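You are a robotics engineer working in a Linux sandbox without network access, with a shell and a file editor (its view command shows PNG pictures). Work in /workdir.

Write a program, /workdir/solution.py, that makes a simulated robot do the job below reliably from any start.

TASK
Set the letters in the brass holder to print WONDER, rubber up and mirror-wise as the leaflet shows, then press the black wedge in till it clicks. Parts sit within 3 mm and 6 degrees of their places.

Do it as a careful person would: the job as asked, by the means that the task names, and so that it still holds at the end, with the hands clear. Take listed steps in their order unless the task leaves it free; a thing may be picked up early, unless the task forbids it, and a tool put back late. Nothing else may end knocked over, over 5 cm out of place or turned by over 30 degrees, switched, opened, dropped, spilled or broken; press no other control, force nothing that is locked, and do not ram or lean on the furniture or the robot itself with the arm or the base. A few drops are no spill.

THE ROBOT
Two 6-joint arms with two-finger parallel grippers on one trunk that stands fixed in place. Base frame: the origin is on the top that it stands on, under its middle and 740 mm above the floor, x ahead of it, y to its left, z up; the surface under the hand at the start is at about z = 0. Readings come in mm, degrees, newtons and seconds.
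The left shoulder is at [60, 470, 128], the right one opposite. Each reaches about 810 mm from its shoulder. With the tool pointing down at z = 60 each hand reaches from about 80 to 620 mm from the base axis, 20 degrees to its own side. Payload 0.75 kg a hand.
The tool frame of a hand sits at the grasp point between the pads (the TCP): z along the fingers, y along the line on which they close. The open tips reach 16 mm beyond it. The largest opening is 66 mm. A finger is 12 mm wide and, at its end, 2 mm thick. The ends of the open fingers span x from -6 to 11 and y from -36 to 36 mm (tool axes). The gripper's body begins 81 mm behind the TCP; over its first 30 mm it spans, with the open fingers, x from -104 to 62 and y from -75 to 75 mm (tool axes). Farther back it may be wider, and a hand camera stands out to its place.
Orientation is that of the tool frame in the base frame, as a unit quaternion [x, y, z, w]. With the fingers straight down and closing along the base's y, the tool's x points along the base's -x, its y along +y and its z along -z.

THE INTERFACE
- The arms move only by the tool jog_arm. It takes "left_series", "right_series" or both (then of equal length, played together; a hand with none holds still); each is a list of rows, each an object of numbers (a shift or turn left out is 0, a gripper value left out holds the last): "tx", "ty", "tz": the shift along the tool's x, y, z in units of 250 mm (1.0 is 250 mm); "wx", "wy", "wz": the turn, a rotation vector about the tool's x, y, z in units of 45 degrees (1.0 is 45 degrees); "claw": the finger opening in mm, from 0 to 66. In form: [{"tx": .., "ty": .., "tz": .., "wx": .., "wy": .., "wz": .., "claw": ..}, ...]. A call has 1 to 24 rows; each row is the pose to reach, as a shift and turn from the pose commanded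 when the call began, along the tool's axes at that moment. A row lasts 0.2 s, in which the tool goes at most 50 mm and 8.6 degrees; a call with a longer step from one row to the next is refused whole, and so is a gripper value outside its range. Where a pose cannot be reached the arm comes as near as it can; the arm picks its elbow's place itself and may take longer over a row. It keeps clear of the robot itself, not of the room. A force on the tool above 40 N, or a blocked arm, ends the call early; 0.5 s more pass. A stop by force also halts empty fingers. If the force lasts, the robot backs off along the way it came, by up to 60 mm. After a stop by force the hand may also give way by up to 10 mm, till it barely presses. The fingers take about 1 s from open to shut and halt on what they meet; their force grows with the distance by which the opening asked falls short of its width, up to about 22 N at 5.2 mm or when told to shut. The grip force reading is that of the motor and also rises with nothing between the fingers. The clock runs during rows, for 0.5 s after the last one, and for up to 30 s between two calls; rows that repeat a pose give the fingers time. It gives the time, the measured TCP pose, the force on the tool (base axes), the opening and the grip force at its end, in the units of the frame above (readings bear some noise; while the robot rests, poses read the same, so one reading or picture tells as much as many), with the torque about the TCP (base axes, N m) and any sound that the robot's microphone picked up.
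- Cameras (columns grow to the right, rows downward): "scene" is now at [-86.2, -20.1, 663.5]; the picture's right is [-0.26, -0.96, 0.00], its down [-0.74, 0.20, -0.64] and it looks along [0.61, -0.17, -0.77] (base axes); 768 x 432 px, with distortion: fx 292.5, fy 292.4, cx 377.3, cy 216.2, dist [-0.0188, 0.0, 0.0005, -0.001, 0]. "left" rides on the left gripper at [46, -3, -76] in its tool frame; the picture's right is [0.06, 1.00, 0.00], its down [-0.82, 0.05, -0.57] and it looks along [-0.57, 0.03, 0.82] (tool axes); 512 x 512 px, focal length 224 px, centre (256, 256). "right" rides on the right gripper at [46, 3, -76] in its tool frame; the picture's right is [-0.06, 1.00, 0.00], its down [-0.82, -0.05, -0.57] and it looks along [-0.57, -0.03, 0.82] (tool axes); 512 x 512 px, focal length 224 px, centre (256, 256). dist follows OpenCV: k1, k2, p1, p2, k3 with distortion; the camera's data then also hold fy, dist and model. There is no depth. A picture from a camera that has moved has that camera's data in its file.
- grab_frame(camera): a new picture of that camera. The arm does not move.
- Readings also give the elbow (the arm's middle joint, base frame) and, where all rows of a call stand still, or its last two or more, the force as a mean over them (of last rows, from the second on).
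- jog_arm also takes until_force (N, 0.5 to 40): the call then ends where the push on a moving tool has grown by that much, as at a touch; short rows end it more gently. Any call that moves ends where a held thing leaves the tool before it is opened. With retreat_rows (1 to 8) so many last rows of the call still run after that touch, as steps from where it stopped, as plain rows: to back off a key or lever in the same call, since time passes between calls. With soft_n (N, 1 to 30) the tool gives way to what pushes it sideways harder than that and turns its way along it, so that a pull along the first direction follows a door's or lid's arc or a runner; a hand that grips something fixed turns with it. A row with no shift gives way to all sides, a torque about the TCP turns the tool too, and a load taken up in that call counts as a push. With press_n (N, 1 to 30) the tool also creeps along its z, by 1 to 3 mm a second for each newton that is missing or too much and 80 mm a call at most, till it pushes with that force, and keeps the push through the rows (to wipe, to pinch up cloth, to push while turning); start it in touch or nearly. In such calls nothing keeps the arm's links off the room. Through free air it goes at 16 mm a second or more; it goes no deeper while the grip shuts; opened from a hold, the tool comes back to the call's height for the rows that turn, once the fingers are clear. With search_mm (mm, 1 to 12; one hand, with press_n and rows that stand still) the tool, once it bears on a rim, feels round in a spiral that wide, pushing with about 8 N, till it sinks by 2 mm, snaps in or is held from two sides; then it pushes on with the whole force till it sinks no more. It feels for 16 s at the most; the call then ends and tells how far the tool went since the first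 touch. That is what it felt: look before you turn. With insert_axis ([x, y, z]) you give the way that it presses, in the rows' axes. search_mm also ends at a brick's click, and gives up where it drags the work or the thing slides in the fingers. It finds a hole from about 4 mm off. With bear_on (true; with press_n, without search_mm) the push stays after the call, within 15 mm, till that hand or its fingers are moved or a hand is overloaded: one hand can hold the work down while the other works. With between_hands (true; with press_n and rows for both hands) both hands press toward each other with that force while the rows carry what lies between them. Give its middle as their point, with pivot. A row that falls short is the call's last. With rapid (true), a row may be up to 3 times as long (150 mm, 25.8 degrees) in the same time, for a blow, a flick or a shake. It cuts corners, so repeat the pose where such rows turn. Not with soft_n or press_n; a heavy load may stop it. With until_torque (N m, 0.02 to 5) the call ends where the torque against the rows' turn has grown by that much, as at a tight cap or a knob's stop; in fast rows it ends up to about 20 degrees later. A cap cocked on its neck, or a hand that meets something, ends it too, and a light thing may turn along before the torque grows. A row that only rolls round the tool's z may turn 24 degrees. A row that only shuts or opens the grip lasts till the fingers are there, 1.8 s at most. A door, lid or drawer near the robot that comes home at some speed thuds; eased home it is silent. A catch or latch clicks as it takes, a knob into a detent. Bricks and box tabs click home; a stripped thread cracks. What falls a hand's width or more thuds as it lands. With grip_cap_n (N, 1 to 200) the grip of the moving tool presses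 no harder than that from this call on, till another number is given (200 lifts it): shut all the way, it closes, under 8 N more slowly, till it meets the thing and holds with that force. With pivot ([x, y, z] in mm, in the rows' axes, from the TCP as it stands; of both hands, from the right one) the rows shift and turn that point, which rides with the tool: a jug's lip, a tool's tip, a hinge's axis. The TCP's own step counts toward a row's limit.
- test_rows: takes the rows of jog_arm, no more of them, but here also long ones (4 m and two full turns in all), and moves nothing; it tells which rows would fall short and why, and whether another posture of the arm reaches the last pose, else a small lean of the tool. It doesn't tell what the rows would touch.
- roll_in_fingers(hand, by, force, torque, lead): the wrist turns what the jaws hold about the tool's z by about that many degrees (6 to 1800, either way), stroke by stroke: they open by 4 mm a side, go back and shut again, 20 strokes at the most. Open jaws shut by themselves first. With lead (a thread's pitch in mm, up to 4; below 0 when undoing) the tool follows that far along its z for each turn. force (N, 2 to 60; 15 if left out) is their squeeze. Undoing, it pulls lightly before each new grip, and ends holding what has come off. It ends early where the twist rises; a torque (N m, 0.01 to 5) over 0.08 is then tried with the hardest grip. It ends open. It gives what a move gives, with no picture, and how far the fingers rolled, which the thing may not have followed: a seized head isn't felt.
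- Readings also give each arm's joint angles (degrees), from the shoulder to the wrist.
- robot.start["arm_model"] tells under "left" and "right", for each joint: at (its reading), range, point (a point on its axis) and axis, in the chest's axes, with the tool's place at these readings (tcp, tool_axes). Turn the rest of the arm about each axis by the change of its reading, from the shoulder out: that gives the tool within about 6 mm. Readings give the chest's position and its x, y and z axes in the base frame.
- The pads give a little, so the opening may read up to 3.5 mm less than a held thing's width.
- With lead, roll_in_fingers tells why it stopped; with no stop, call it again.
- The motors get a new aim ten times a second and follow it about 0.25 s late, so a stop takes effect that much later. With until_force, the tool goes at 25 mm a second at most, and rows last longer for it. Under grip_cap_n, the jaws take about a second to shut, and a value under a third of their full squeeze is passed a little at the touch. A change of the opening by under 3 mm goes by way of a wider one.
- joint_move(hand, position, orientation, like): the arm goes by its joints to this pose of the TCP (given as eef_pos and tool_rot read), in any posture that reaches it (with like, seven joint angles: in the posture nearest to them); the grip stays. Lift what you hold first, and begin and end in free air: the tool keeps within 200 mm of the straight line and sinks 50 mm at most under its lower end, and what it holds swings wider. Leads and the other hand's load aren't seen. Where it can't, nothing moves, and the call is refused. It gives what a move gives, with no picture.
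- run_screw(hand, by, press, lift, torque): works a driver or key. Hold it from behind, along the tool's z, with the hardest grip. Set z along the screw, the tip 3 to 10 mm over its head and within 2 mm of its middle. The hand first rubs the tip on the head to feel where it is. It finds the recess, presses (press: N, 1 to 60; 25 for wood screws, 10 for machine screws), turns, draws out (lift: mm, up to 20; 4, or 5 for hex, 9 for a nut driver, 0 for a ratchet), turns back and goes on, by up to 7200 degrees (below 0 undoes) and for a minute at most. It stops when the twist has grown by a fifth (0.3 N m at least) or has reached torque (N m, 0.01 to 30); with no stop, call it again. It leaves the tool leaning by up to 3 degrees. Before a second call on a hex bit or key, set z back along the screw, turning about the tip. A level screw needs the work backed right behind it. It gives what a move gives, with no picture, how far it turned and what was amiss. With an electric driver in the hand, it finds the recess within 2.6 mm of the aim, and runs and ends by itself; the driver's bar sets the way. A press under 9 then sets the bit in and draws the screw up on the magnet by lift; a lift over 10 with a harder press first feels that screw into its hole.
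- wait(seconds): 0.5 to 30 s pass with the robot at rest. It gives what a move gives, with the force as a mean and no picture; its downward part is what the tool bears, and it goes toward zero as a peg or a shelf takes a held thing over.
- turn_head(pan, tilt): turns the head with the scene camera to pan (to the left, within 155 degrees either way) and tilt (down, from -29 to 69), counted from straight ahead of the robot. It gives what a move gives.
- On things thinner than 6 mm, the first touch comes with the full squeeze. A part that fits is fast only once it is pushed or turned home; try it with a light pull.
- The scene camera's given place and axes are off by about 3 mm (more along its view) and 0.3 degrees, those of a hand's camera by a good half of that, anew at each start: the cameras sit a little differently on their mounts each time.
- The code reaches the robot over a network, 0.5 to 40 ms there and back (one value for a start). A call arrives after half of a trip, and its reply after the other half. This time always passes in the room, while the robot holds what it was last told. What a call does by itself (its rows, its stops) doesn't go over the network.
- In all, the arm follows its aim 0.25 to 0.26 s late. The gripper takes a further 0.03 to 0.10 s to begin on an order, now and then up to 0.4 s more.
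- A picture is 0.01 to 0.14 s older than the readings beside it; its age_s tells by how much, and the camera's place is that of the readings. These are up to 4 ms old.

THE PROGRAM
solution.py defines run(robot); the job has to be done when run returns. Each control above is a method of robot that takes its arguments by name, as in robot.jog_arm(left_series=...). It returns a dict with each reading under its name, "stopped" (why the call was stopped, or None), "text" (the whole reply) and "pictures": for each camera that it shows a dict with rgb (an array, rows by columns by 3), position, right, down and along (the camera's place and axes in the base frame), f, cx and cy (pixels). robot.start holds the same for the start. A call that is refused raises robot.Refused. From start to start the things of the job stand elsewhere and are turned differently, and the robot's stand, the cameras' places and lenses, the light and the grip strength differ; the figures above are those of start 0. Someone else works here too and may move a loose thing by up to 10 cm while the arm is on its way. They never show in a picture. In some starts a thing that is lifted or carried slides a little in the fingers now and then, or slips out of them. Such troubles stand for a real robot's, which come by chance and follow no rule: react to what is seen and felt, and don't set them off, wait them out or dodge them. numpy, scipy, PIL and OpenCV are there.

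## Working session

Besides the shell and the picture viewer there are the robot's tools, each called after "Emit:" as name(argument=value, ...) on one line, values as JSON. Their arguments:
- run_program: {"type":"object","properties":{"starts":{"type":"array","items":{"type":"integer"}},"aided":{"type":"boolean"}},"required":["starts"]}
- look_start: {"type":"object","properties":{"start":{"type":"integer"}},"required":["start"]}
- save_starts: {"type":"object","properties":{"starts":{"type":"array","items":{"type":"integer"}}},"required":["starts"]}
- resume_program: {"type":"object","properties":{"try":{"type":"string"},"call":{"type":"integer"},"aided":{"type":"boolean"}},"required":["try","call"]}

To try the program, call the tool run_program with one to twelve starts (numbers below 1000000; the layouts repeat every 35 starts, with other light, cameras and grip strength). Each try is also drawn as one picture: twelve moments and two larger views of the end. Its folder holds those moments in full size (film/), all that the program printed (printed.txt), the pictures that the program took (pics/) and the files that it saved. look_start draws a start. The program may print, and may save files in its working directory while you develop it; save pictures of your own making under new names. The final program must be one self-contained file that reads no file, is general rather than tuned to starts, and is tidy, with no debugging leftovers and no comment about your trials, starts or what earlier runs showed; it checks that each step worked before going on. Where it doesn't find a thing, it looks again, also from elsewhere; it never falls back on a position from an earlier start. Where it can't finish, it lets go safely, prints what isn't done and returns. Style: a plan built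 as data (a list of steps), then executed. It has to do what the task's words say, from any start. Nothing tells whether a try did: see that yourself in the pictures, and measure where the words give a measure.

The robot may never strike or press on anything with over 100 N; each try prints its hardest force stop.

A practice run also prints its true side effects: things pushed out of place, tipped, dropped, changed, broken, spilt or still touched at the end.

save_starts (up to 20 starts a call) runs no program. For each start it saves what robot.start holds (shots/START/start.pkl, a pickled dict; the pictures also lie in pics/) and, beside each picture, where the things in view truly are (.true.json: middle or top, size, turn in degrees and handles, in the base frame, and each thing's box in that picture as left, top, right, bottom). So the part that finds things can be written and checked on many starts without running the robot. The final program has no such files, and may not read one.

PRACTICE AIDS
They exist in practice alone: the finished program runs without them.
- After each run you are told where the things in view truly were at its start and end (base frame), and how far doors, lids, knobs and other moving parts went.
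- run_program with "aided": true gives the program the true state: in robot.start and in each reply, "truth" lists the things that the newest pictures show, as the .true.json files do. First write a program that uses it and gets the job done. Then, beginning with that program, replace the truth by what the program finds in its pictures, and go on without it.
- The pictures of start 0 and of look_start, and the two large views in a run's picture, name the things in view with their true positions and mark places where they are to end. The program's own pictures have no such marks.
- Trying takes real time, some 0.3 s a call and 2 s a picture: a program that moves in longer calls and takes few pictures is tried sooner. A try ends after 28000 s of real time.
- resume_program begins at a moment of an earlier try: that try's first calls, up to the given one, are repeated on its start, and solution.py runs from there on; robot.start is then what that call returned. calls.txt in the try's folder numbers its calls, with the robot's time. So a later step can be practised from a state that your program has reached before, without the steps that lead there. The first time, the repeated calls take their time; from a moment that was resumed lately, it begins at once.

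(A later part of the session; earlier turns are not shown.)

Emit:
run_program(starts=[0], aided=true)

```text
start 0: the program ran to its end; ended at 36 s after 30 calls; force stops 0; side effects: none; picture: runs/004_start0/film.png
truly, at the start (base frame, mm): brass letter holder middle [235.0, -272.0, 12.0], turned 178.0 degrees; letter r stamp middle [136.0, -375.0, 16.0], turned -94.0 degrees; letter e stamp middle [486.0, -43.0, 16.0], turned -175.0 degrees; letter d stamp middle [317.0, -208.0, 16.0], turned 33.0 degrees; letter n stamp middle [350.0, -257.0, 16.0], turned 27.0 degrees; letter o stamp middle [288.0, -494.0, 16.0], turned -105.0 degrees; letter w stamp middle [234.0, -133.0, 16.0], turned 35.0 degrees; locking wedge middle [280.0, -387.0, 14.0], turned -150.0 degrees; letter a stamp middle [268.0, -20.0, 16.0], turned -90.0 degrees; letter s stamp middle [338.0, -410.0, 16.0], turned -90.0 degrees; brass finial middle [413.0, 220.0, 15.0], turned -90.0 degrees; plum paint tub middle [678.0, -495.0, 23.0], turned -105.0 degrees; leaflet middle [631.0, -218.0, 133.0], turned -89.0 degrees; brass finial middle [413.0, 270.0, 15.0], turned -90.0 degrees; shrine roof middle [298.0, 320.0, 22.0], turned -90.0 degrees; shrine column middle [423.0, 335.0, 69.0], turned -90.0 degrees
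truly, at the end (base frame, mm): brass letter holder middle [235.0, -272.0, 12.0], turned 178.0 degrees; letter r stamp middle [136.0, -375.0, 16.0], turned -94.0 degrees; letter e stamp middle [486.0, -43.0, 16.0], turned -175.0 degrees; letter d stamp middle [317.0, -208.0, 16.0], turned 33.0 degrees; letter n stamp middle [350.0, -257.0, 16.0], turned 27.0 degrees; letter o stamp middle [288.0, -494.0, 16.0], turned -105.0 degrees; letter w stamp middle [234.0, -133.0, 16.0], turned 35.0 degrees; locking wedge middle [280.0, -387.0, 14.0], turned -150.0 degrees; letter s stamp middle [338.0, -410.0, 16.0], turned -90.0 degrees; letter a stamp middle [268.0, -20.0, 16.0], turned -90.0 degrees; brass finial middle [413.0, 220.0, 15.0], turned -90.0 degrees; brass finial middle [413.0, 270.0, 15.0], turned -90.0 degrees; shrine roof middle [298.0, 320.0, 22.0], turned -90.0 degrees; plum paint tub middle [678.0, -495.0, 23.0], turned -105.0 degrees; shrine column middle [423.0, 335.0, 69.0], turned -90.0 degrees; leaflet middle [631.0, -218.0, 133.0], turned -89.0 degrees
gles: [33.7, 14.3, 0.0, 76.5, -0.2, 89.5, 33.4]
right_elbow: [170.0, -397.0, 404.0]
right joints allow a turn about the tool's z of: [140.0, -200.0]
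chest position: [-0.1, -0.2, 128.0]
chest axes: [[1.0, 0.0, 0.0], [0.0, 1.0, 0.0], [0.0, 0.0, 1.0]]
head pan, tilt: [-15.2, 50.5]
dict_keys(['stopped', 'text', 'clock', 'left_eef_pos', 'left_tool_rot', 'left_force', 'left_ft_torque', 'left_grip_width', 'left_grasp_force', 'left_joint angles', 'left_elbow', 'right_eef_pos', 'right_tool_rot', 'right_force', 'right_ft_torque', 'right_grip_width', 'right_grasp_force', 'right_joint angles', 'right_elbow', "right joints allow a turn about the tool's z of", 'chest position', 'chest axes', 'head pan, tilt', 'truth', 'pictures'])
snap leaf 0.85
taken
dict_keys(['stopped', 'text', 'taken', 'truth', 'pictures'])
cmd [ 450. -230.  130.] err [ 1.1 -1.9 -6.7] [-0.92  0.89 -0.05] [2.5, 2.7, -0.1] None [] 0.75 3.9
snap leaf2 0.72
cmd [ 400. -230.  130.] err [-0.2 -0.6  0.3] [-0.57 -0.34  0.23] [-3.3, -1.9, -1.3] None [] 0.94 5.3
cmd [ 260. -272.  100.] err [ 1.5 -0.8 -3.4] [-0.92  0.23  0.23] [1.5, 2.1, -0.4] None [] 2.03 7.0
snap holder 0.88
cmd [ 260. -272.   60.] err [ 1.5 -0.3  1.9] [-0.23 -0.46  0.11] [0.3, -0.3, 1.3] None [] 0.7 8.2
snap holder2 0.75
cmd [ 200. -272.   50.] err [ 2.6 -1.8 -1.3] [-0.92  0.    0.11] [1.1, 1.8, 0.0] None [] 1.05 9.6
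snap holder3 0.76
cmd [ 235. -272.   60.] err [-0.5 -3.2  0. ] [-0.24 -0.41  0.  ] [-1.4, -1.5, -0.6] None [] 1.58 12.8
snap holder4 1.28
cmd [ 235. -272.   90.] err [ 1.1 -3.   0. ] [-0.33 -0.53 -0.11] [-0.4, -0.9, -1.1] None [] 1.09 14.3
snap holder5 0.64
cmd [ 234. -133.   70.] err [ 2.  -5.9 -2.3] [-1.02 -0.2   0.06] [0.4, -1.6, 0.5] None [] 1.09 16.7
snap w 0.8
cmd [ 234. -133.   55.] err [ 2.7 -1.6  0. ] [-0.52 -0.5  -0.13] [0.1, 0.7, 0.8] None [] 1.61 19.9
snap w2 1.32
cmd [ 280. -387.   70.] err [ 2.2 -0.3 -0.6] [-0.44 -0.12  0.38] [2.4, 0.3, -0.9] None [] 1.76 23.1
cmd [ 280. -387.   50.] err [ 2.2 -0.6  3.7] [-0.21 -0.53  0.38] [-0.4, 0.6, 0.8] None [] 0.6 24.2
snap k 0.83
cmd [ 280. -387.   50.] err [ 1.4 -1.2  1.5] [-0.24 -0.65  0.1 ] [-0.2, -0.8, 0.7] None [] 1.49 27.5
snap k2 1.16
cmd [ 288. -494.   55.] err [-1.7  2.   0.2] [-0.11  0.01 -0.06] [-2.3, 0.4, 0.6] None [] 1.01 29.5
snap o 0.77
cmd [ 288. -494.   55.] err [-0.6  1.   0.4] [ 0.07 -0.09 -0.27] [1.4, -0.9, -1.0] None [] 1.42 32.6
snap o2 1.24
cmd [ 288. -494.   55.] err [-0.6  0.8  0.6] [ 0.    0.   -0.29] [0.3, 0.3, -0.4] None [] 1.79 35.8
snap o3 0.89
```

```bash
cd /workdir; ls -R runs/004_start0 | head -70; head -c 1500 runs/004_start0/printed.txt; cat runs/004_start0/calls.txt | head -8; cat runs/004_start0/pics/*right.json | head -c 1000
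```

```text
runs/004_start0:
calls.txt
film
film.png
log.pkl
pics
printed.txt
solution.py

runs/004_start0/film:
00_0s.png
01_5s.png
02_5s.png
03_13s.png
04_13s.png
05_20s.png
06_20s.png
07_28s.png
08_28s.png
09_33s.png
10_33s.png
11_36s.png

runs/004_start0/pics:
000_left.json
000_left.png
000_right.json
000_right.png
000_scene.json
000_scene.png
002_right.json
002_right.png
004_right.json
004_right.png
008_right.json
008_right.png
010_right.json
010_right.png
012_right.json
012_right.png
015_right.json
015_right.png
017_right.json
017_right.png
019_right.json
019_right.png
022_right.json
022_right.png
025_right.json
025_right.png
028_right.json
028_right.png
030_right.json
030_right.png
033_right.json
033_right.png
035_right.json
035_right.png
dict_keys(['stopped', 'text', 'clock', 'left_eef_pos', 'left_tool_rot', 'left_force', 'left_ft_torque', 'left_grip_width', 'left_grasp_force', 'left_joint angles', 'left_elbow', 'right_eef_pos', 'right_tool_rot', 'right_force', 'right_ft_torque', 'right_grip_width', 'right_grasp_force', 'right_joint angles', 'right_elbow', 'chest position', 'chest axes', 'head pan, tilt', 'truth', 'pictures', 'arm_model'])
[{'name': 'brass letter holder', 'centre': [235.0, -272.0, 12.0], 'size': [154.0, 39.0, 23.0], 'yaw': 178.0, 'tilt': 0, 'foot_top_z': [0.0, 23.0]}, {'name': 'letter r stamp', 'centre': [136.0, -375.0, 16.0], 'size': [16.0, 22.0, 31.0], 'yaw': -94.0, 'tilt': 0, 'foot_top_z': [0.0, 31.0]}, {'name': 'letter e stamp', 'centre': [486.0, -43.0, 16.0], 'size': [15.0, 22.0, 31.0], 'yaw': -175.0, 'tilt': 0, 'foot_top_z': [0.0, 31.0]}, {'name': 'letter d stamp', 'centre': [317.0, -208.0, 16.0], 'size': [18.0, 22.0, 31.0], 'yaw': 33.0, 'tilt': 0, 'foot_top_z': [0.0, 31.0]}, {'name': 'letter n stamp', 'centre': [350.0, -257.0,1 2.6 s jog_arm
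2 2.6 s grab_frame
3 3.9 s jog_arm
4 4.0 s grab_frame
5 5.3 s jog_arm
6 7.0 s jog_arm
7 7.1 s grab_frame
8 8.2 s jog_arm
{"position": [350.7, -465.9, 281.5], "right": [0.0603, 0.9982, -0.0025], "down": [0.8243, -0.0484, 0.5641], "along": [0.5629, -0.0361, -0.8257], "f": 224.1, "cx": 256.0, "cy": 256.0, "age_s": 0.098}{"position": [372.7, -227.8, 275.6], "right": [0.0544, 0.9985, -0.0057], "down": [0.8185, -0.0413, 0.573], "along": [0.572, -0.0358, -0.8195], "f": 224.1, "cx": 256.0, "cy": 256.0, "age_s": 0.076}{"position": [382.9, -227.4, 179.1], "right": [0.0572, 0.9983, 0.0041], "down": [0.5837, -0.0367, 0.8112], "along": [0.81, -0.0441, -0.5848], "f": 224.1, "cx": 256.0, "cy": 256.0, "age_s": 0.073}{"position": [215.8, -268.4, 171.7], "right": [0.056, 0.9983, -0.0156], "down": [0.8187, -0.0369, 0.5731], "along": [0.5715, -0.0449, -0.8193], "f": 224.1, "cx": 256.0, "cy": 256.0, "age_s": 0.078}{"position": [214.9, -268.7, 137.0], "right": [0.0569, 0.9984, -0.0018], "down": [0.8115, -0.0451, 0.5826], "along": [0.5816, -0.0346, -0.8127], "f": 224.1, "cx": 256.0, "cy": 256.0, "age_s": 0.076}{"position": [15
```

```bash
cd /workdir; cat > mont.py <<'E'
import sys,cv2,numpy as np
def mont(ims,cols,out,scale=1):
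    ims=[cv2.resize(i,None,fx=scale,fy=scale,interpolation=cv2.INTER_CUBIC if scale>1 else cv2.INTER_AREA) if scale!=1 else i for i in ims]
    h=max(i.shape[0] for i in ims); w=max(i.shape[1] for i in ims)
    rows=(len(ims)+cols-1)//cols
    M=np.zeros((rows*h,cols*w,3),np.uint8)
    for k,i in enumerate(ims):
        if i.ndim==2: i=cv2.cvtColor(i,cv2.COLOR_GRAY2BGR)
        M[k//cols*h:k//cols*h+i.shape[0],k%cols*w:k%cols*w+i.shape[1]]=i
    cv2.imwrite(out,M)
if __name__=='__main__':
    mont([cv2.imread(f) for f in sys.argv[4:]],int(sys.argv[2]),sys.argv[1],float(sys.argv[3]))
E
P=runs/004_start0/pics; python3 mont.py my/a.png 3 1 $P/004_right.png $P/008_right.png $P/010_right.png $P/012_right.png $P/015_right.png $P/017_right.png;  python3 mont.py my/b.png 3 1 $P/019_right.png $P/022_right.png $P/025_right.png $P/028_right.png $P/030_right.png $P/033_right.png
```

```text
(no output)
```

View /workdir/my/a.png

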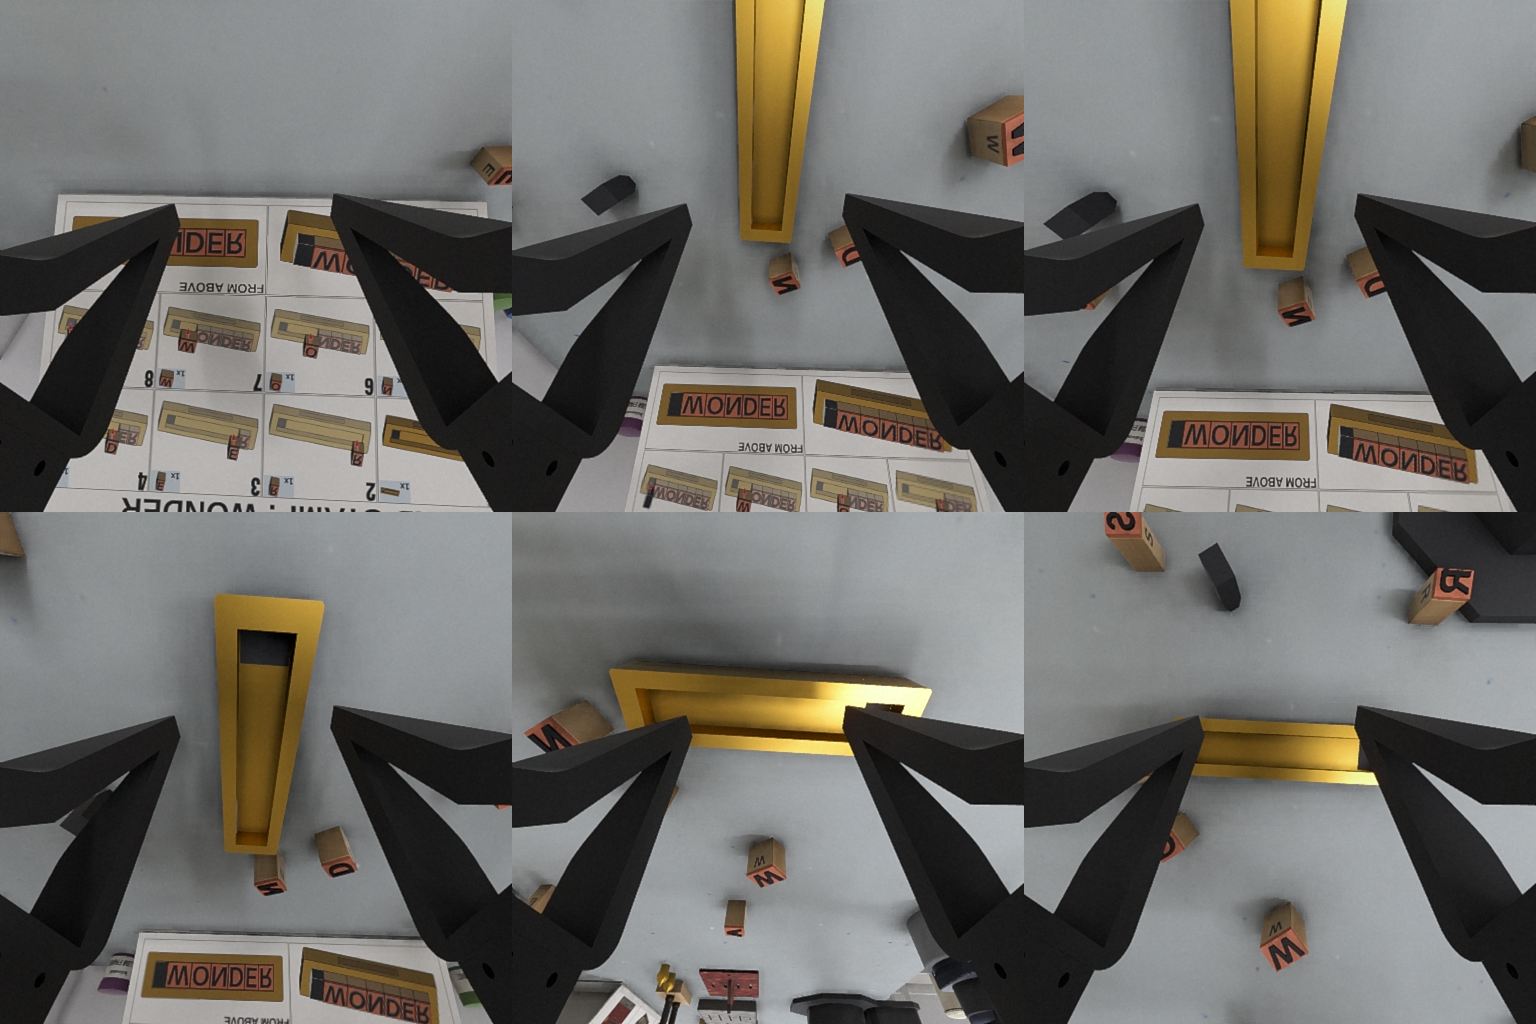

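View /workdir/my/b.png

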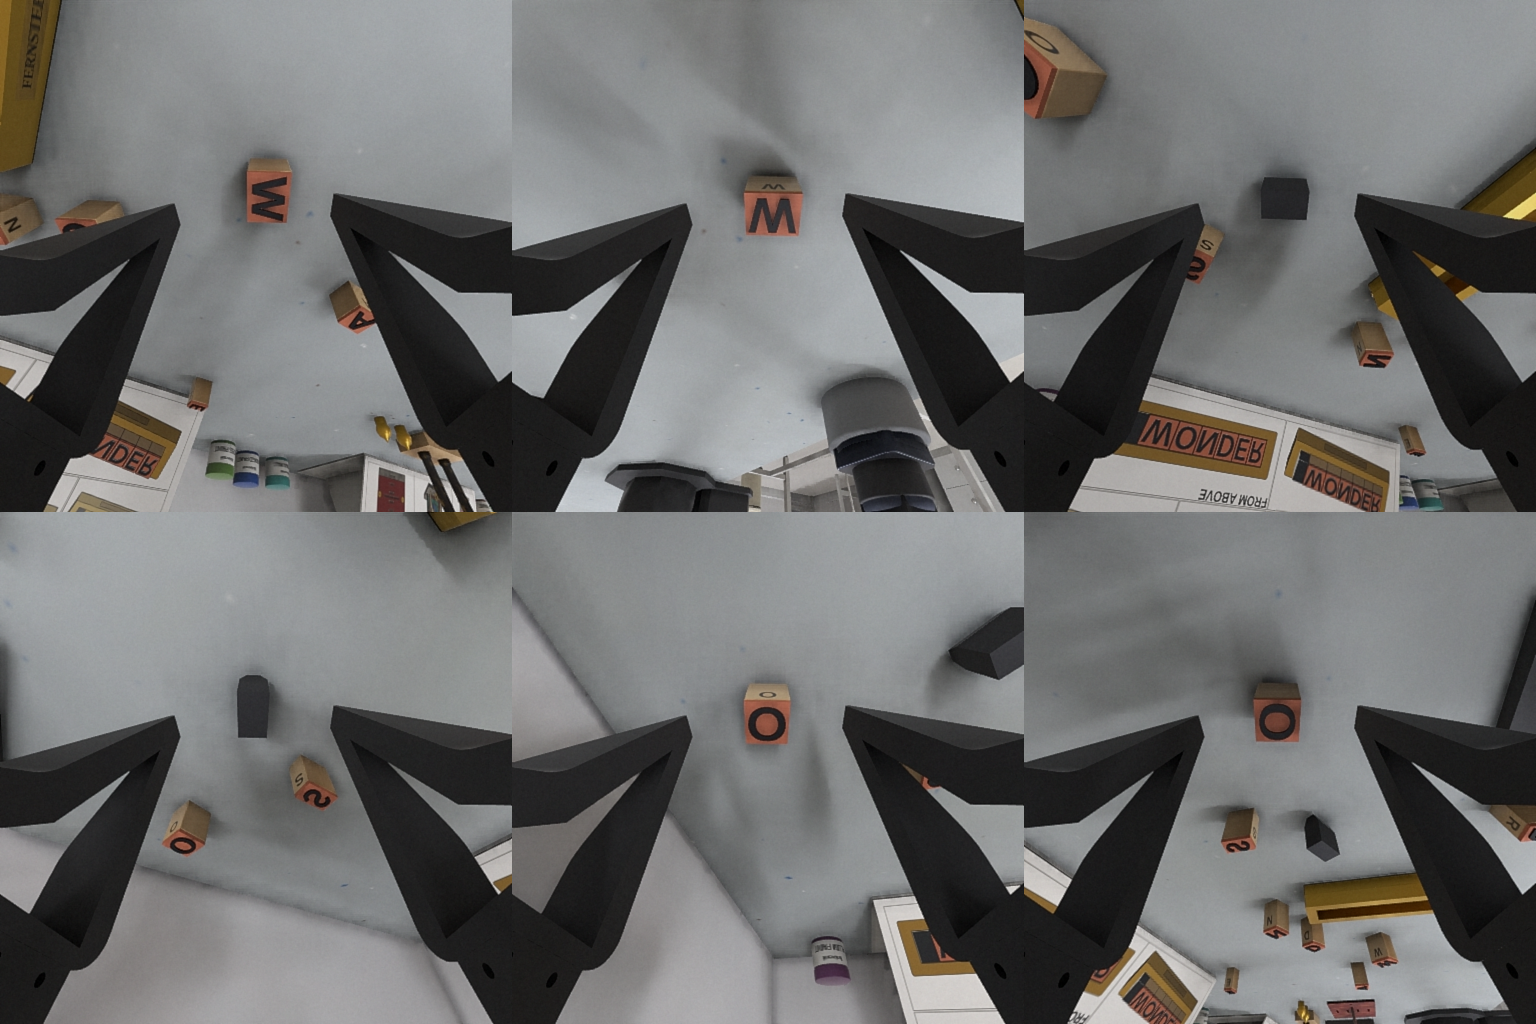

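```bash
cd /workdir; cat > crop.py <<'E'
import sys,cv2,numpy as np
from mont import mont
# crop.py out cols scale  file:x0,y0,x1,y1 ...
ims=[]
for a in sys.argv[4:]:
    f,b=a.split(':'); x0,y0,x1,y1=map(int,b.split(','))
    im=cv2.imread(f)[y0:y1,x0:x1]
    ims.append((255*(im/255.)**0.7).astype(np.uint8))
mont(ims,int(sys.argv[2]),sys.argv[1],float(sys.argv[3]))
E
P=runs/004_start0/pics; python3 crop.py my/a.png 4 4 $P/019_right.png:220,145,320,245 $P/022_right.png:210,155,310,255 $P/030_right.png:205,150,305,250 $P/033_right.png:205,150,305,250 $P/025_right.png:210,150,310,250 $P/028_right.png:205,145,305,245 $P/010_right.png:10,160,110,260 $P/030_right.png:412,80,512,180 $P/025_right.png:0,20,100,120 $P/017_right.png:150,15,250,115 $P/017_right.png:365,30,465,130 $P/008_right.png:412,80,512,180;  python3 crop.py my/b.png 2 4 $P/012_right.png:195,70,345,370  $P/015_right.png:80,130,280,270
```

```text
(no output)
```

View /workdir/my/a.png

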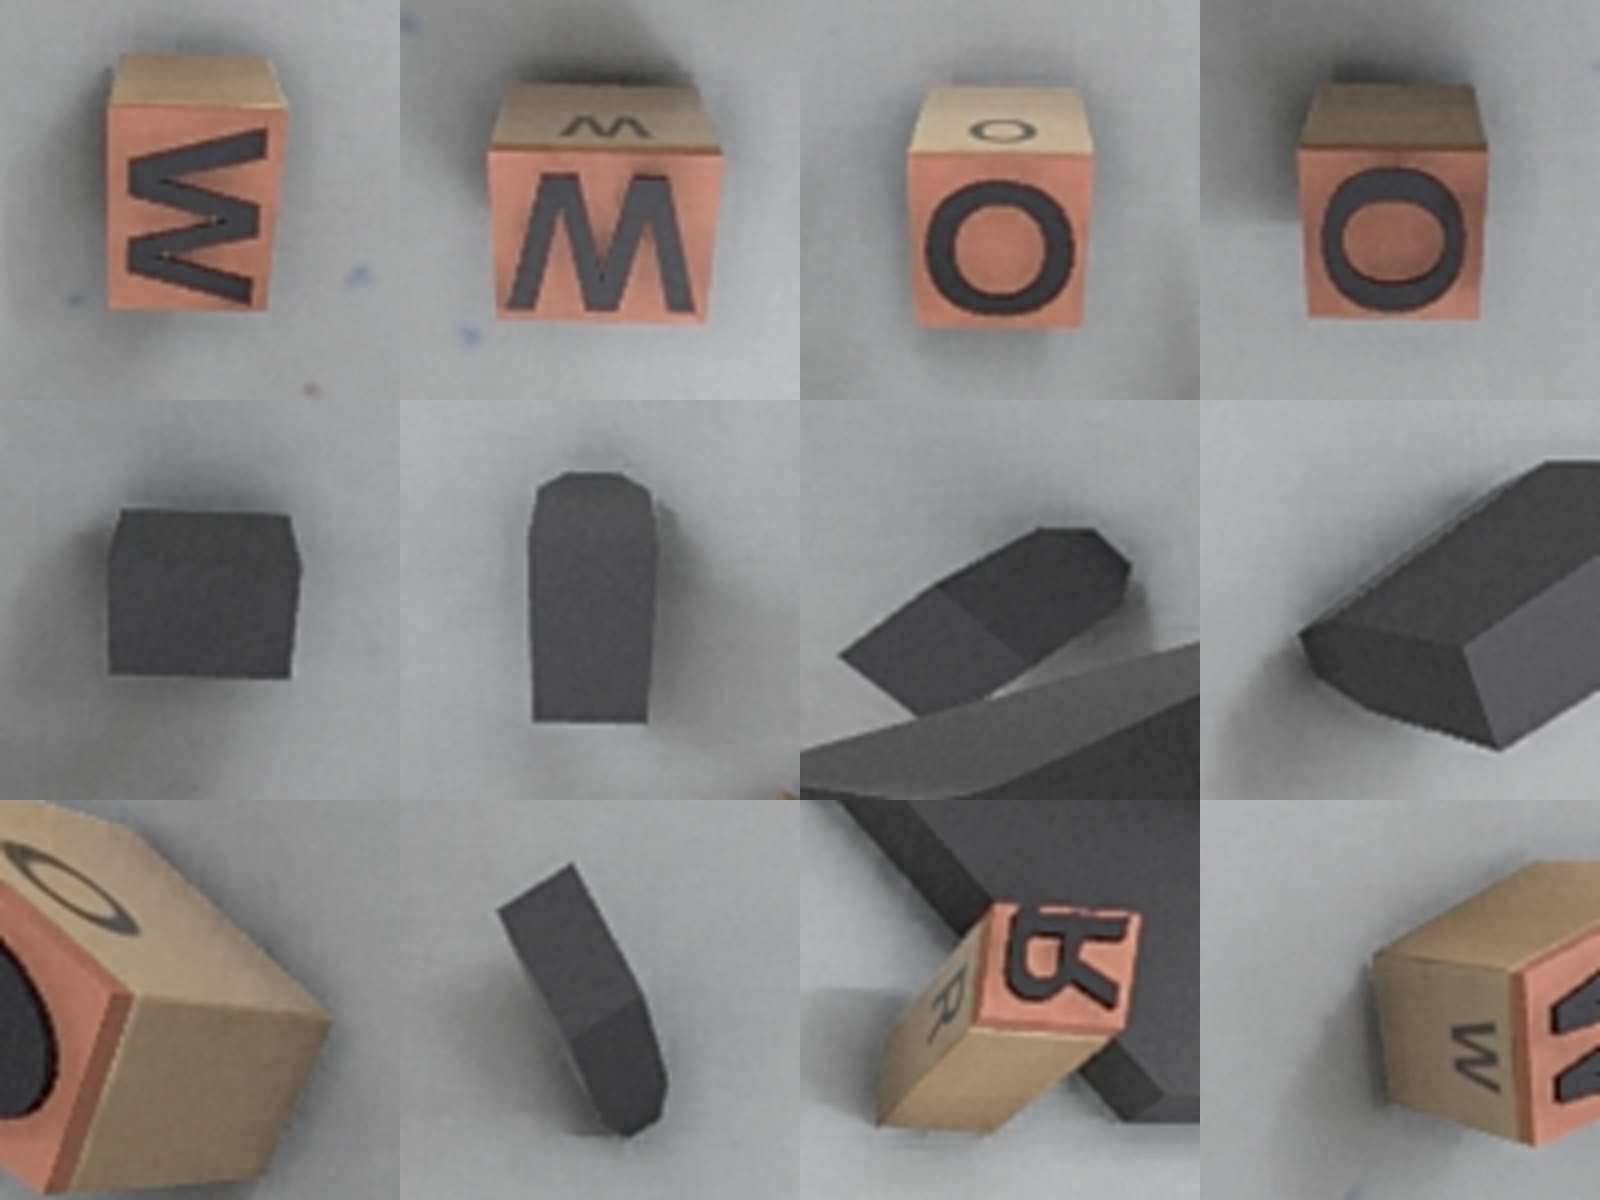

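View /workdir/my/b.png

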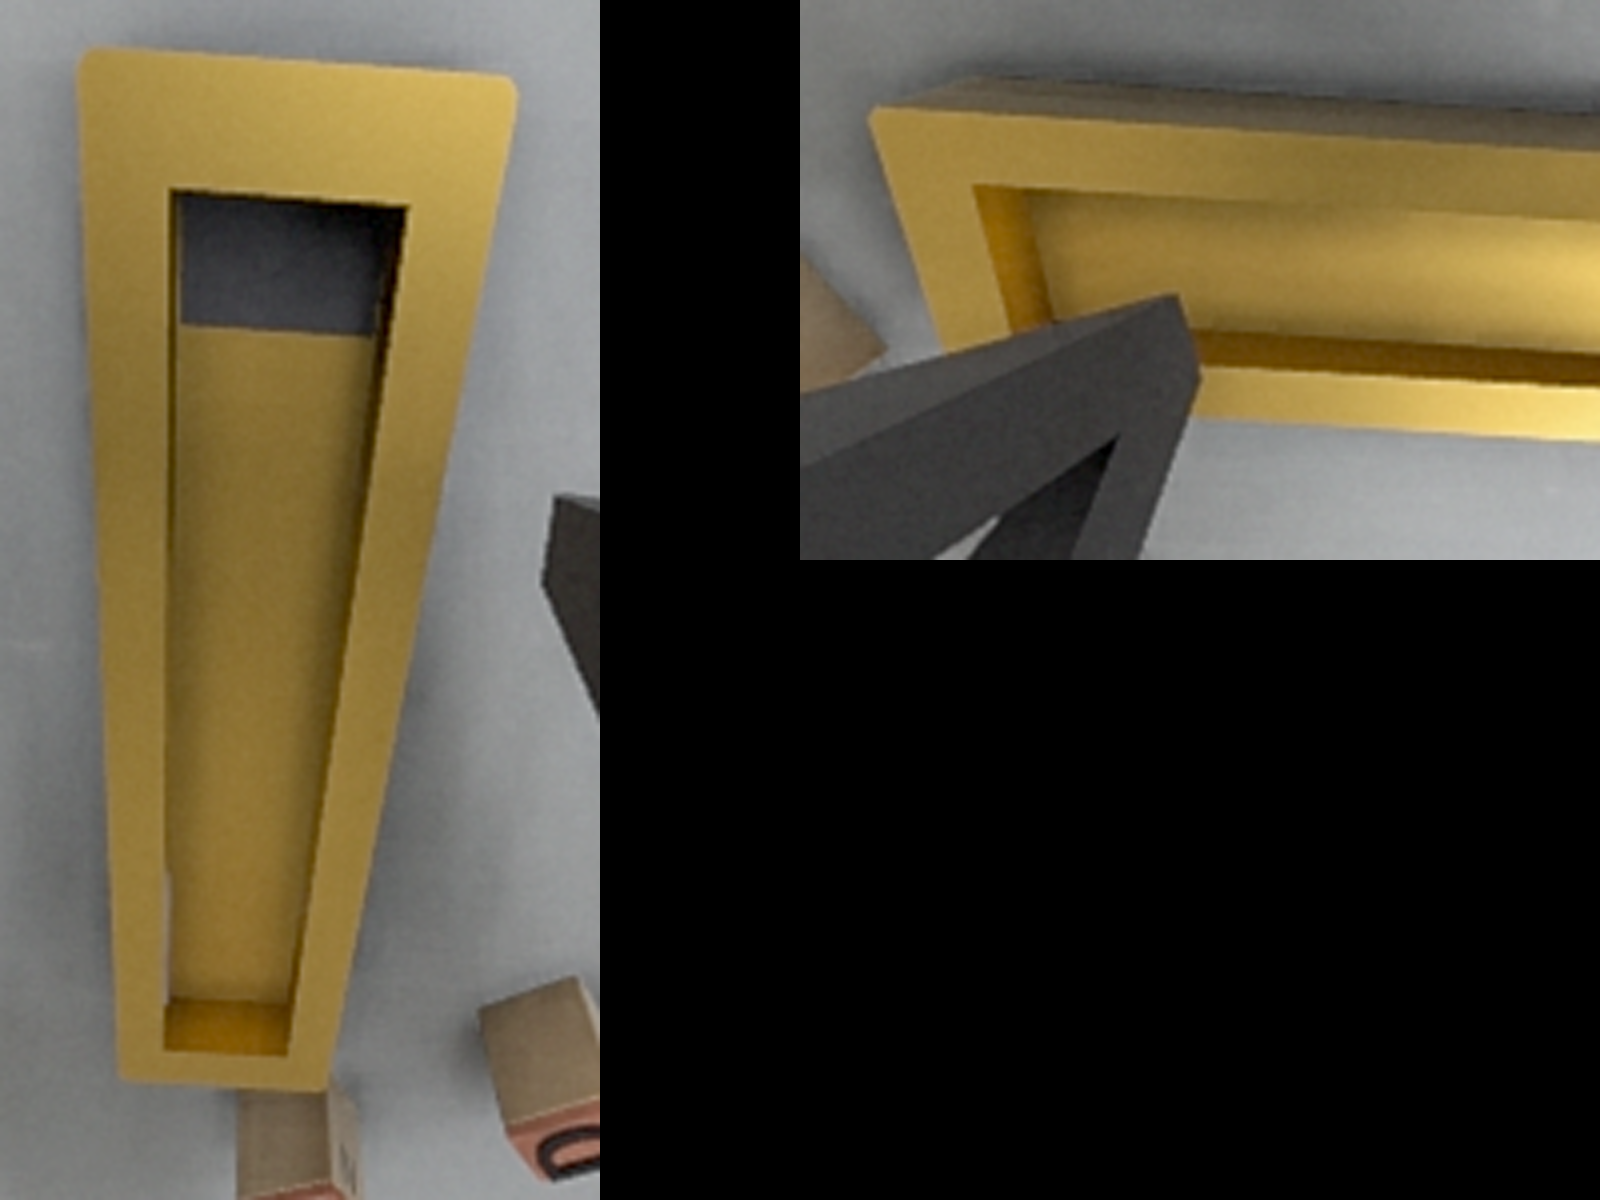

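```bash
cd /workdir; cat > dev.py <<'E'
import numpy as np, pickle, os, sys, time
from scipy.spatial.transform import Rotation as Rot
np.set_printoptions(suppress=True,precision=2,linewidth=170)
def down(yaw, pitch=0, roll=0):
    R0=np.array([[-1,0,0],[0,1,0],[0,0,-1.]])
    return Rot.from_euler('z',yaw,degrees=True).as_matrix()@R0@Rot.from_euler('YX',[pitch,roll],degrees=True).as_matrix()
class A:
    def __init__(s,robot,h):
        s.robot=robot;s.h=h;st=robot.start
        s.P=np.array(st[h+'_eef_pos']); s.R=Rot.from_quat(st[h+'_tool_rot']).as_matrix(); s.log=[]; s.r=st
    def rows(s,p,Rn,claw=None,hold=1,step=30,n=None):
        d=s.R.T@(np.array(p)-s.P); w=Rot.from_matrix(s.R.T@Rn).as_rotvec(degrees=True)
        n=n or int(max(np.linalg.norm(d)/step,np.linalg.norm(w)/8,0))+1
        rows=[]
        for i in list(range(1,n+1))+[n]*hold:
            f=i/n
            r=dict(tx=d[0]*f/250,ty=d[1]*f/250,tz=d[2]*f/250,wx=w[0]*f/45,wy=w[1]*f/45,wz=w[2]*f/45)
            if claw is not None: r['claw']=claw
            rows.append({k:float(v) for k,v in r.items()})
        return rows[:24]
    def go(s,p,Rn=None,claw=None,hold=1,step=30,n=None,quiet=False,**kw):
        h=s.h
        if Rn is None: Rn=s.R
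        r=s.robot.jog_arm(**{h+'_series':s.rows(p,Rn,claw,hold,step,n)},**kw)
        s.P=np.array(p,float);s.R=Rn;s.r=r
        Rm=Rot.from_quat(r[h+'_tool_rot']).as_matrix()
        if not quiet: print('cmd',s.P,'err',np.array(r[h+'_eef_pos'])-s.P,Rot.from_matrix(Rm@s.R.T).as_rotvec(degrees=True),'F',r[h+'_force'],r[h+'_grip_width'],r['stopped'],r['clock'])
        return r
    def snap(s,tag):
        r=s.robot.grab_frame(camera=s.h)
        s.log.append(dict(tag=tag,P=s.P,R=s.R,read={k:v for k,v in s.r.items() if k not in('pictures','text')},pic=r['pictures'][s.h],truth=r.get('truth'),hand=s.h))
        return r
E
cat > solution.py <<'E'
import sys; sys.path.insert(0,'/workdir')
from dev import *
def run(robot):
    T={t['name']:t for t in robot.start['truth']}
    a=A(robot,'right')
    H=T['brass letter holder']; c=np.array(H['centre']); 
    def az(p): return np.degrees(np.arctan2(p[1]+470,p[0]-60))
    def wrap(x): return (x+180)%360-180
    a.go([330,-330,150],down(0),quiet=True)
    for k,y in enumerate([-150,-110,-70,-30,0,30,70,110,150]):
        yaw=az(c)+y
        d=np.array([np.cos(np.radians(yaw)),np.sin(np.radians(yaw)),0])
        p=c+d*(25 if k%2 else -10); p[2]=110 if k%2 else 80
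        if k==0: a.go([p[0],p[1],150],down(az(c)-60),quiet=True)
        a.go(p,down(yaw,0),quiet=True); a.snap('holder')
    a.go(a.P+[0,0,30],down(az(c)+40),quiet=True)
    for n,t in T.items():
        if not('stamp' in n or 'wedge' in n): continue
        p=np.array(t['centre']); r=np.hypot(p[0]-60,p[1]+470)
        if r<170 or r>585: continue
        ys=sorted(wrap(t['yaw']+k*90-az(p)) for k in range(4))
        ys=[y for y in ys if abs(y)<125]
        a.go([p[0],p[1],90],down(az(p)),quiet=True)
        for y in ys:
            a.go([p[0],p[1],62],down(az(p)+y),quiet=True); a.snap(n)
        a.go([p[0],p[1],90],down(az(p)+ys[-1]-45,-20),quiet=True); a.snap(n)
    a.go([330,-330,150],down(0),quiet=True)
    for cl in [66,50,40,30,20,10,0]:
        a.go(a.P,claw=cl,hold=4); a.snap('claw')
    pickle.dump(a.log,open('log.pkl','wb'))
E
```

```text
(no output)
```

Emit:
run_program(starts=[4,19,25], aided=true)

```text
start 4: the program ran to its end; ended at 150 s after 108 calls; force stops 0; side effects: none; picture: runs/005_start4/film.png
truly, at the start (base frame, mm): brass letter holder middle [253.0, -241.0, 12.0], turned 169.0 degrees; letter r stamp middle [452.0, -135.0, 16.0], turned -163.0 degrees; letter e stamp middle [444.0, -234.0, 16.0], turned -78.0 degrees; letter d stamp middle [407.0, -78.0, 16.0], turned 22.0 degrees; letter n stamp middle [318.0, -334.0, 16.0], turned 27.0 degrees; letter o stamp middle [343.0, -109.0, 16.0], turned 58.0 degrees; letter w stamp middle [323.0, 42.0, 16.0], turned -32.0 degrees; locking wedge middle [430.0, -308.0, 14.0], turned -169.0 degrees; shrine column middle [423.0, 395.0, 69.0], turned -90.0 degrees; shrine column middle [423.0, 335.0, 69.0], turned -90.0 degrees; letter s stamp middle [338.0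, -410.0, 16.0], turned -90.0 degrees; shrine plinth middle [318.0, 545.0, 10.0], turned -90.0 degrees; column stand middle [423.0, 365.0, 10.0], turned -90.0 degrees; leaflet middle [626.0, 545.0, 133.0], turned -90.0 degrees; shrine roof middle [298.0, 320.0, 22.0], turned -90.0 degrees; brass finial middle [413.0, 270.0, 15.0], turned -90.0 degrees
truly, at the end (base frame, mm): brass letter holder middle [253.0, -241.0, 12.0], turned 169.0 degrees; letter r stamp middle [452.0, -135.0, 16.0], turned -163.0 degrees; letter e stamp middle [444.0, -234.0, 16.0], turned -78.0 degrees; letter d stamp middle [407.0, -78.0, 16.0], turned 22.0 degrees; letter n stamp middle [318.0, -334.0, 16.0], turned 27.0 degrees; letter o stamp middle [343.0, -109.0, 16.0], turned 58.0 degrees; letter w stamp middle [323.0, 42.0, 16.0], turned -32.0 degrees; locking wedge middle [430.0, -308.0, 14.0], turned -169.0 degrees; letter s stamp middle [338.0, -410.0, 16.0], turned -90.0 degrees; shrine column middle [423.0, 395.0, 69.0], turned -90.0 degrees; shrine column middle [423.0, 335.0, 69.0], turned -90.0 degrees; shrine plinth middle [318.0, 545.0, 10.0], turned -90.0 degrees; column stand middle [423.0, 365.0, 10.0], turned -90.0 degrees; leaflet middle [626.0, 545.0, 133.0], turned -90.0 degrees; leaflet middle [603.0, -211.0, 133.0], turned -90.0 degrees; shrine roof middle [298.0, 320.0, 22.0], turned -90.0 degrees
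cmd [ 330. -330.  150.] err [-2.1  0.2 -1.1] [-0.11  0.11 -0.23] F [-1.9, -0.8, -1.1] 66.1 None 139.8
cmd [ 330. -330.  150.] err [-2.1  0.2 -0.8] [-0.11  0.11 -0.23] F [-0.6, -1.8, -1.7] 50.1 None 141.5
cmd [ 330. -330.  150.] err [-2.2  0.  -0.8] [-0.11  0.23 -0.11] F [-1.9, -1.3, -0.1] 40.0 None 143.2
cmd [ 330. -330.  150.] err [-2.1  0.  -0.7] [-0.11  0.23 -0.11] F [-1.1, -0.3, -0.2] 30.0 None 145.0
cmd [ 330. -330.  150.] err [-2.   0.1 -0.6] [-0.11  0.23 -0.11] F [-1.4, -0.9, -0.5] 19.9 None 146.7
cmd [ 330. -330.  150.] err [-1.9  0.1 -0.6] [-0.11  0.23 -0.11] F [-0.2, -1.0, -0.5] 10.1 None 148.4
cmd [ 330. -330.  150.] err [-1.8  0.2 -0.5] [-0.11  0.23 -0.11] F [-1.4, -0.8, 0.1] 0.0 None 150.1

start 19: the program ran to its end; ended at 134 s after 104 calls; force stops 3, the hardest at 47 N; side effects: none; picture: runs/005_start19/film.png
truly, at the start (base frame, mm): brass letter holder middle [401.0, -328.0, 12.0], turned 80.0 degrees; letter r stamp middle [207.0, -259.0, 16.0], turned 3.0 degrees; letter e stamp middle [435.0, -61.0, 16.0], turned 31.0 degrees; letter d stamp middle [234.0, -107.0, 16.0], turned 15.0 degrees; letter n stamp middle [426.0, -121.0, 16.0], turned -52.0 degrees; letter o stamp middle [296.0, -125.0, 16.0], turned 111.0 degrees; letter w stamp middle [387.0, 20.0, 16.0], turned -164.0 degrees; locking wedge middle [395.0, -479.0, 14.0], turned -34.0 degrees; letter a stamp middle [268.0, -20.0, 16.0], turned -90.0 degrees; letter s stamp middle [338.0, -410.0, 16.0], turned -90.0 degrees; brass finial middle [413.0, 220.0, 15.0], turned -90.0 degrees; brass finial middle [413.0, 270.0, 15.0], turned -90.0 degrees; shrine roof middle [298.0, 320.0, 22.0], turned -90.0 degrees; shrine column middle [423.0, 335.0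, 69.0], turned -90.0 degrees; leaflet middle [619.0, -212.0, 133.0], turned -90.0 degrees; column stand middle [423.0, 365.0, 10.0], turned -90.0 degrees
truly, at the end (base frame, mm): brass letter holder middle [401.0, -328.0, 12.0], turned 80.0 degrees; letter r stamp middle [207.0, -259.0, 16.0], turned 3.0 degrees; letter e stamp middle [435.0, -61.0, 16.0], turned 31.0 degrees; letter d stamp middle [234.0, -107.0, 16.0], turned 15.0 degrees; letter n stamp middle [426.0, -121.0, 16.0], turned -52.0 degrees; letter o stamp middle [296.0, -125.0, 16.0], turned 111.0 degrees; letter w stamp middle [387.0, 20.0, 16.0], turned -164.0 degrees; locking wedge middle [395.0, -479.0, 14.0], turned -34.0 degrees; letter s stamp middle [338.0, -410.0, 16.0], turned -90.0 degrees; letter a stamp middle [268.0, -20.0, 16.0], turned -90.0 degrees; brass finial middle [413.0, 220.0, 15.0], turned -90.0 degrees; brass finial middle [413.0, 270.0, 15.0], turned -90.0 degrees; shrine roof middle [298.0, 320.0, 22.0], turned -90.0 degrees; shrine column middle [423.0, 335.0, 69.0], turned -90.0 degrees; leaflet middle [645.0, -214.0, 133.0], turned -88.0 degrees; column stand middle [423.0, 365.0, 10.0], turned -90.0 degrees
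cmd [ 330. -330.  150.] err [ -95.7 -104.7  -28.6] [19.94 -3.72 57.54] F [1.2, 0.0, -0.2] 66.0 None 123.4
cmd [ 330. -330.  150.] err [ -96.1 -104.3  -28.6] [19.83 -3.49 57.45] F [0.6, 0.1, -0.8] 49.9 None 125.2
cmd [ 330. -330.  150.] err [ -96.2 -103.9  -28.7] [19.95 -3.49 57.44] F [1.1, 0.3, -0.5] 40.0 None 126.9
cmd [ 330. -330.  150.] err [ -96.3 -103.8  -28.6] [19.96 -3.61 57.34] F [0.2, 0.6, 0.2] 30.0 None 128.6
cmd [ 330. -330.  150.] err [ -96.4 -103.6  -28.6] [19.96 -3.61 57.34] F [1.1, -0.2, 0.1] 19.9 None 130.3
cmd [ 330. -330.  150.] err [ -96.3 -103.7  -28.5] [19.96 -3.61 57.34] F [0.1, 0.5, -0.1] 10.0 None 132.0
cmd [ 330. -330.  150.] err [ -96.4 -103.7  -28.5] [19.94 -3.6  57.19] F [0.1, -0.3, -0.1] 0.0 None 133.8

start 25: the program ran to its end; ended at 125 s after 90 calls; force stops 0; side effects: none; picture: runs/005_start25/film.png
truly, at the start (base frame, mm): brass letter holder middle [378.0, -199.0, 12.0], turned -160.0 degrees; letter r stamp middle [410.0, -481.0, 16.0], turned 171.0 degrees; letter e stamp middle [152.0, -240.0, 16.0], turned 43.0 degrees; letter d stamp middle [197.0, -63.0, 16.0], turned 163.0 degrees; letter n stamp middle [392.0, -296.0, 16.0], turned -131.0 degrees; letter o stamp middle [259.0, -219.0, 16.0], turned 20.0 degrees; letter w stamp middle [234.0, 91.0, 16.0], turned 140.0 degrees; locking wedge middle [221.0, -439.0, 14.0], turned 151.0 degrees; shrine column middle [423.0, 395.0, 69.0], turned -90.0 degrees; shrine column middle [423.0, 335.0, 69.0], turned -90.0 degrees; shrine plinth middle [318.0, 545.0, 10.0], turned -90.0 degrees; column stand middle [423.0, 365.0, 10.0], turned -90.0 degrees; leaflet middle [626.0, 545.0, 133.0], turned -90.0 degrees; shrine roof middle [298.0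, 320.0, 22.0], turned -90.0 degrees; brass finial middle [413.0, 270.0, 15.0], turned -90.0 degrees; letter s stamp middle [338.0, -410.0, 16.0], turned -90.0 degrees
truly, at the end (base frame, mm): brass letter holder middle [378.0, -199.0, 12.0], turned -160.0 degrees; letter r stamp middle [410.0, -481.0, 16.0], turned 171.0 degrees; letter e stamp middle [152.0, -240.0, 16.0], turned 43.0 degrees; letter d stamp middle [197.0, -63.0, 16.0], turned 163.0 degrees; letter n stamp middle [392.0, -296.0, 16.0], turned -131.0 degrees; letter o stamp middle [259.0, -219.0, 16.0], turned 20.0 degrees; letter w stamp middle [234.0, 91.0, 16.0], turned 140.0 degrees; locking wedge middle [221.0, -439.0, 14.0], turned 151.0 degrees; shrine column middle [423.0, 395.0, 69.0], turned -90.0 degrees; letter s stamp middle [338.0, -410.0, 16.0], turned -90.0 degrees; shrine column middle [423.0, 335.0, 69.0], turned -90.0 degrees; shrine plinth middle [318.0, 545.0, 10.0], turned -90.0 degrees; column stand middle [423.0, 365.0, 10.0], turned -90.0 degrees; leaflet middle [626.0, 545.0, 133.0], turned -90.0 degrees; shrine roof middle [298.0, 320.0, 22.0], turned -90.0 degrees; brass finial middle [413.0, 270.0, 15.0], turned -90.0 degrees
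cmd [ 330. -330.  150.] err [ 5.9 20.2  1.2] [-3.32 -0.69  5.16] F [-3.0, -1.0, -0.8] 65.9 None 114.3
cmd [ 330. -330.  150.] err [ 5.9 20.2  1.3] [-3.32 -0.69  5.16] F [0.1, -0.5, -0.7] 50.0 None 116.1
cmd [ 330. -330.  150.] err [ 5.9 20.3  1.4] [-3.32 -0.69  5.16] F [-1.0, -0.1, -0.5] 40.1 None 117.8
cmd [ 330. -330.  150.] err [ 5.9 20.3  1.5] [-3.44 -0.57  5.16] F [-0.7, -0.6, -0.6] 30.0 None 119.5
cmd [ 330. -330.  150.] err [ 5.9 20.3  1.5] [-3.44 -0.57  5.16] F [-0.3, -0.5, -0.2] 19.9 None 121.3
cmd [ 330. -330.  150.] err [ 5.9 20.3  1.5] [-3.44 -0.57  5.16] F [-0.9, 0.2, 1.0] 10.1 None 123.0
cmd [ 330. -330.  150.] err [ 5.9 20.4  1.5] [-3.44 -0.57  5.16] F [0.1, -0.5, 0.3] 0.0 None 124.7
```

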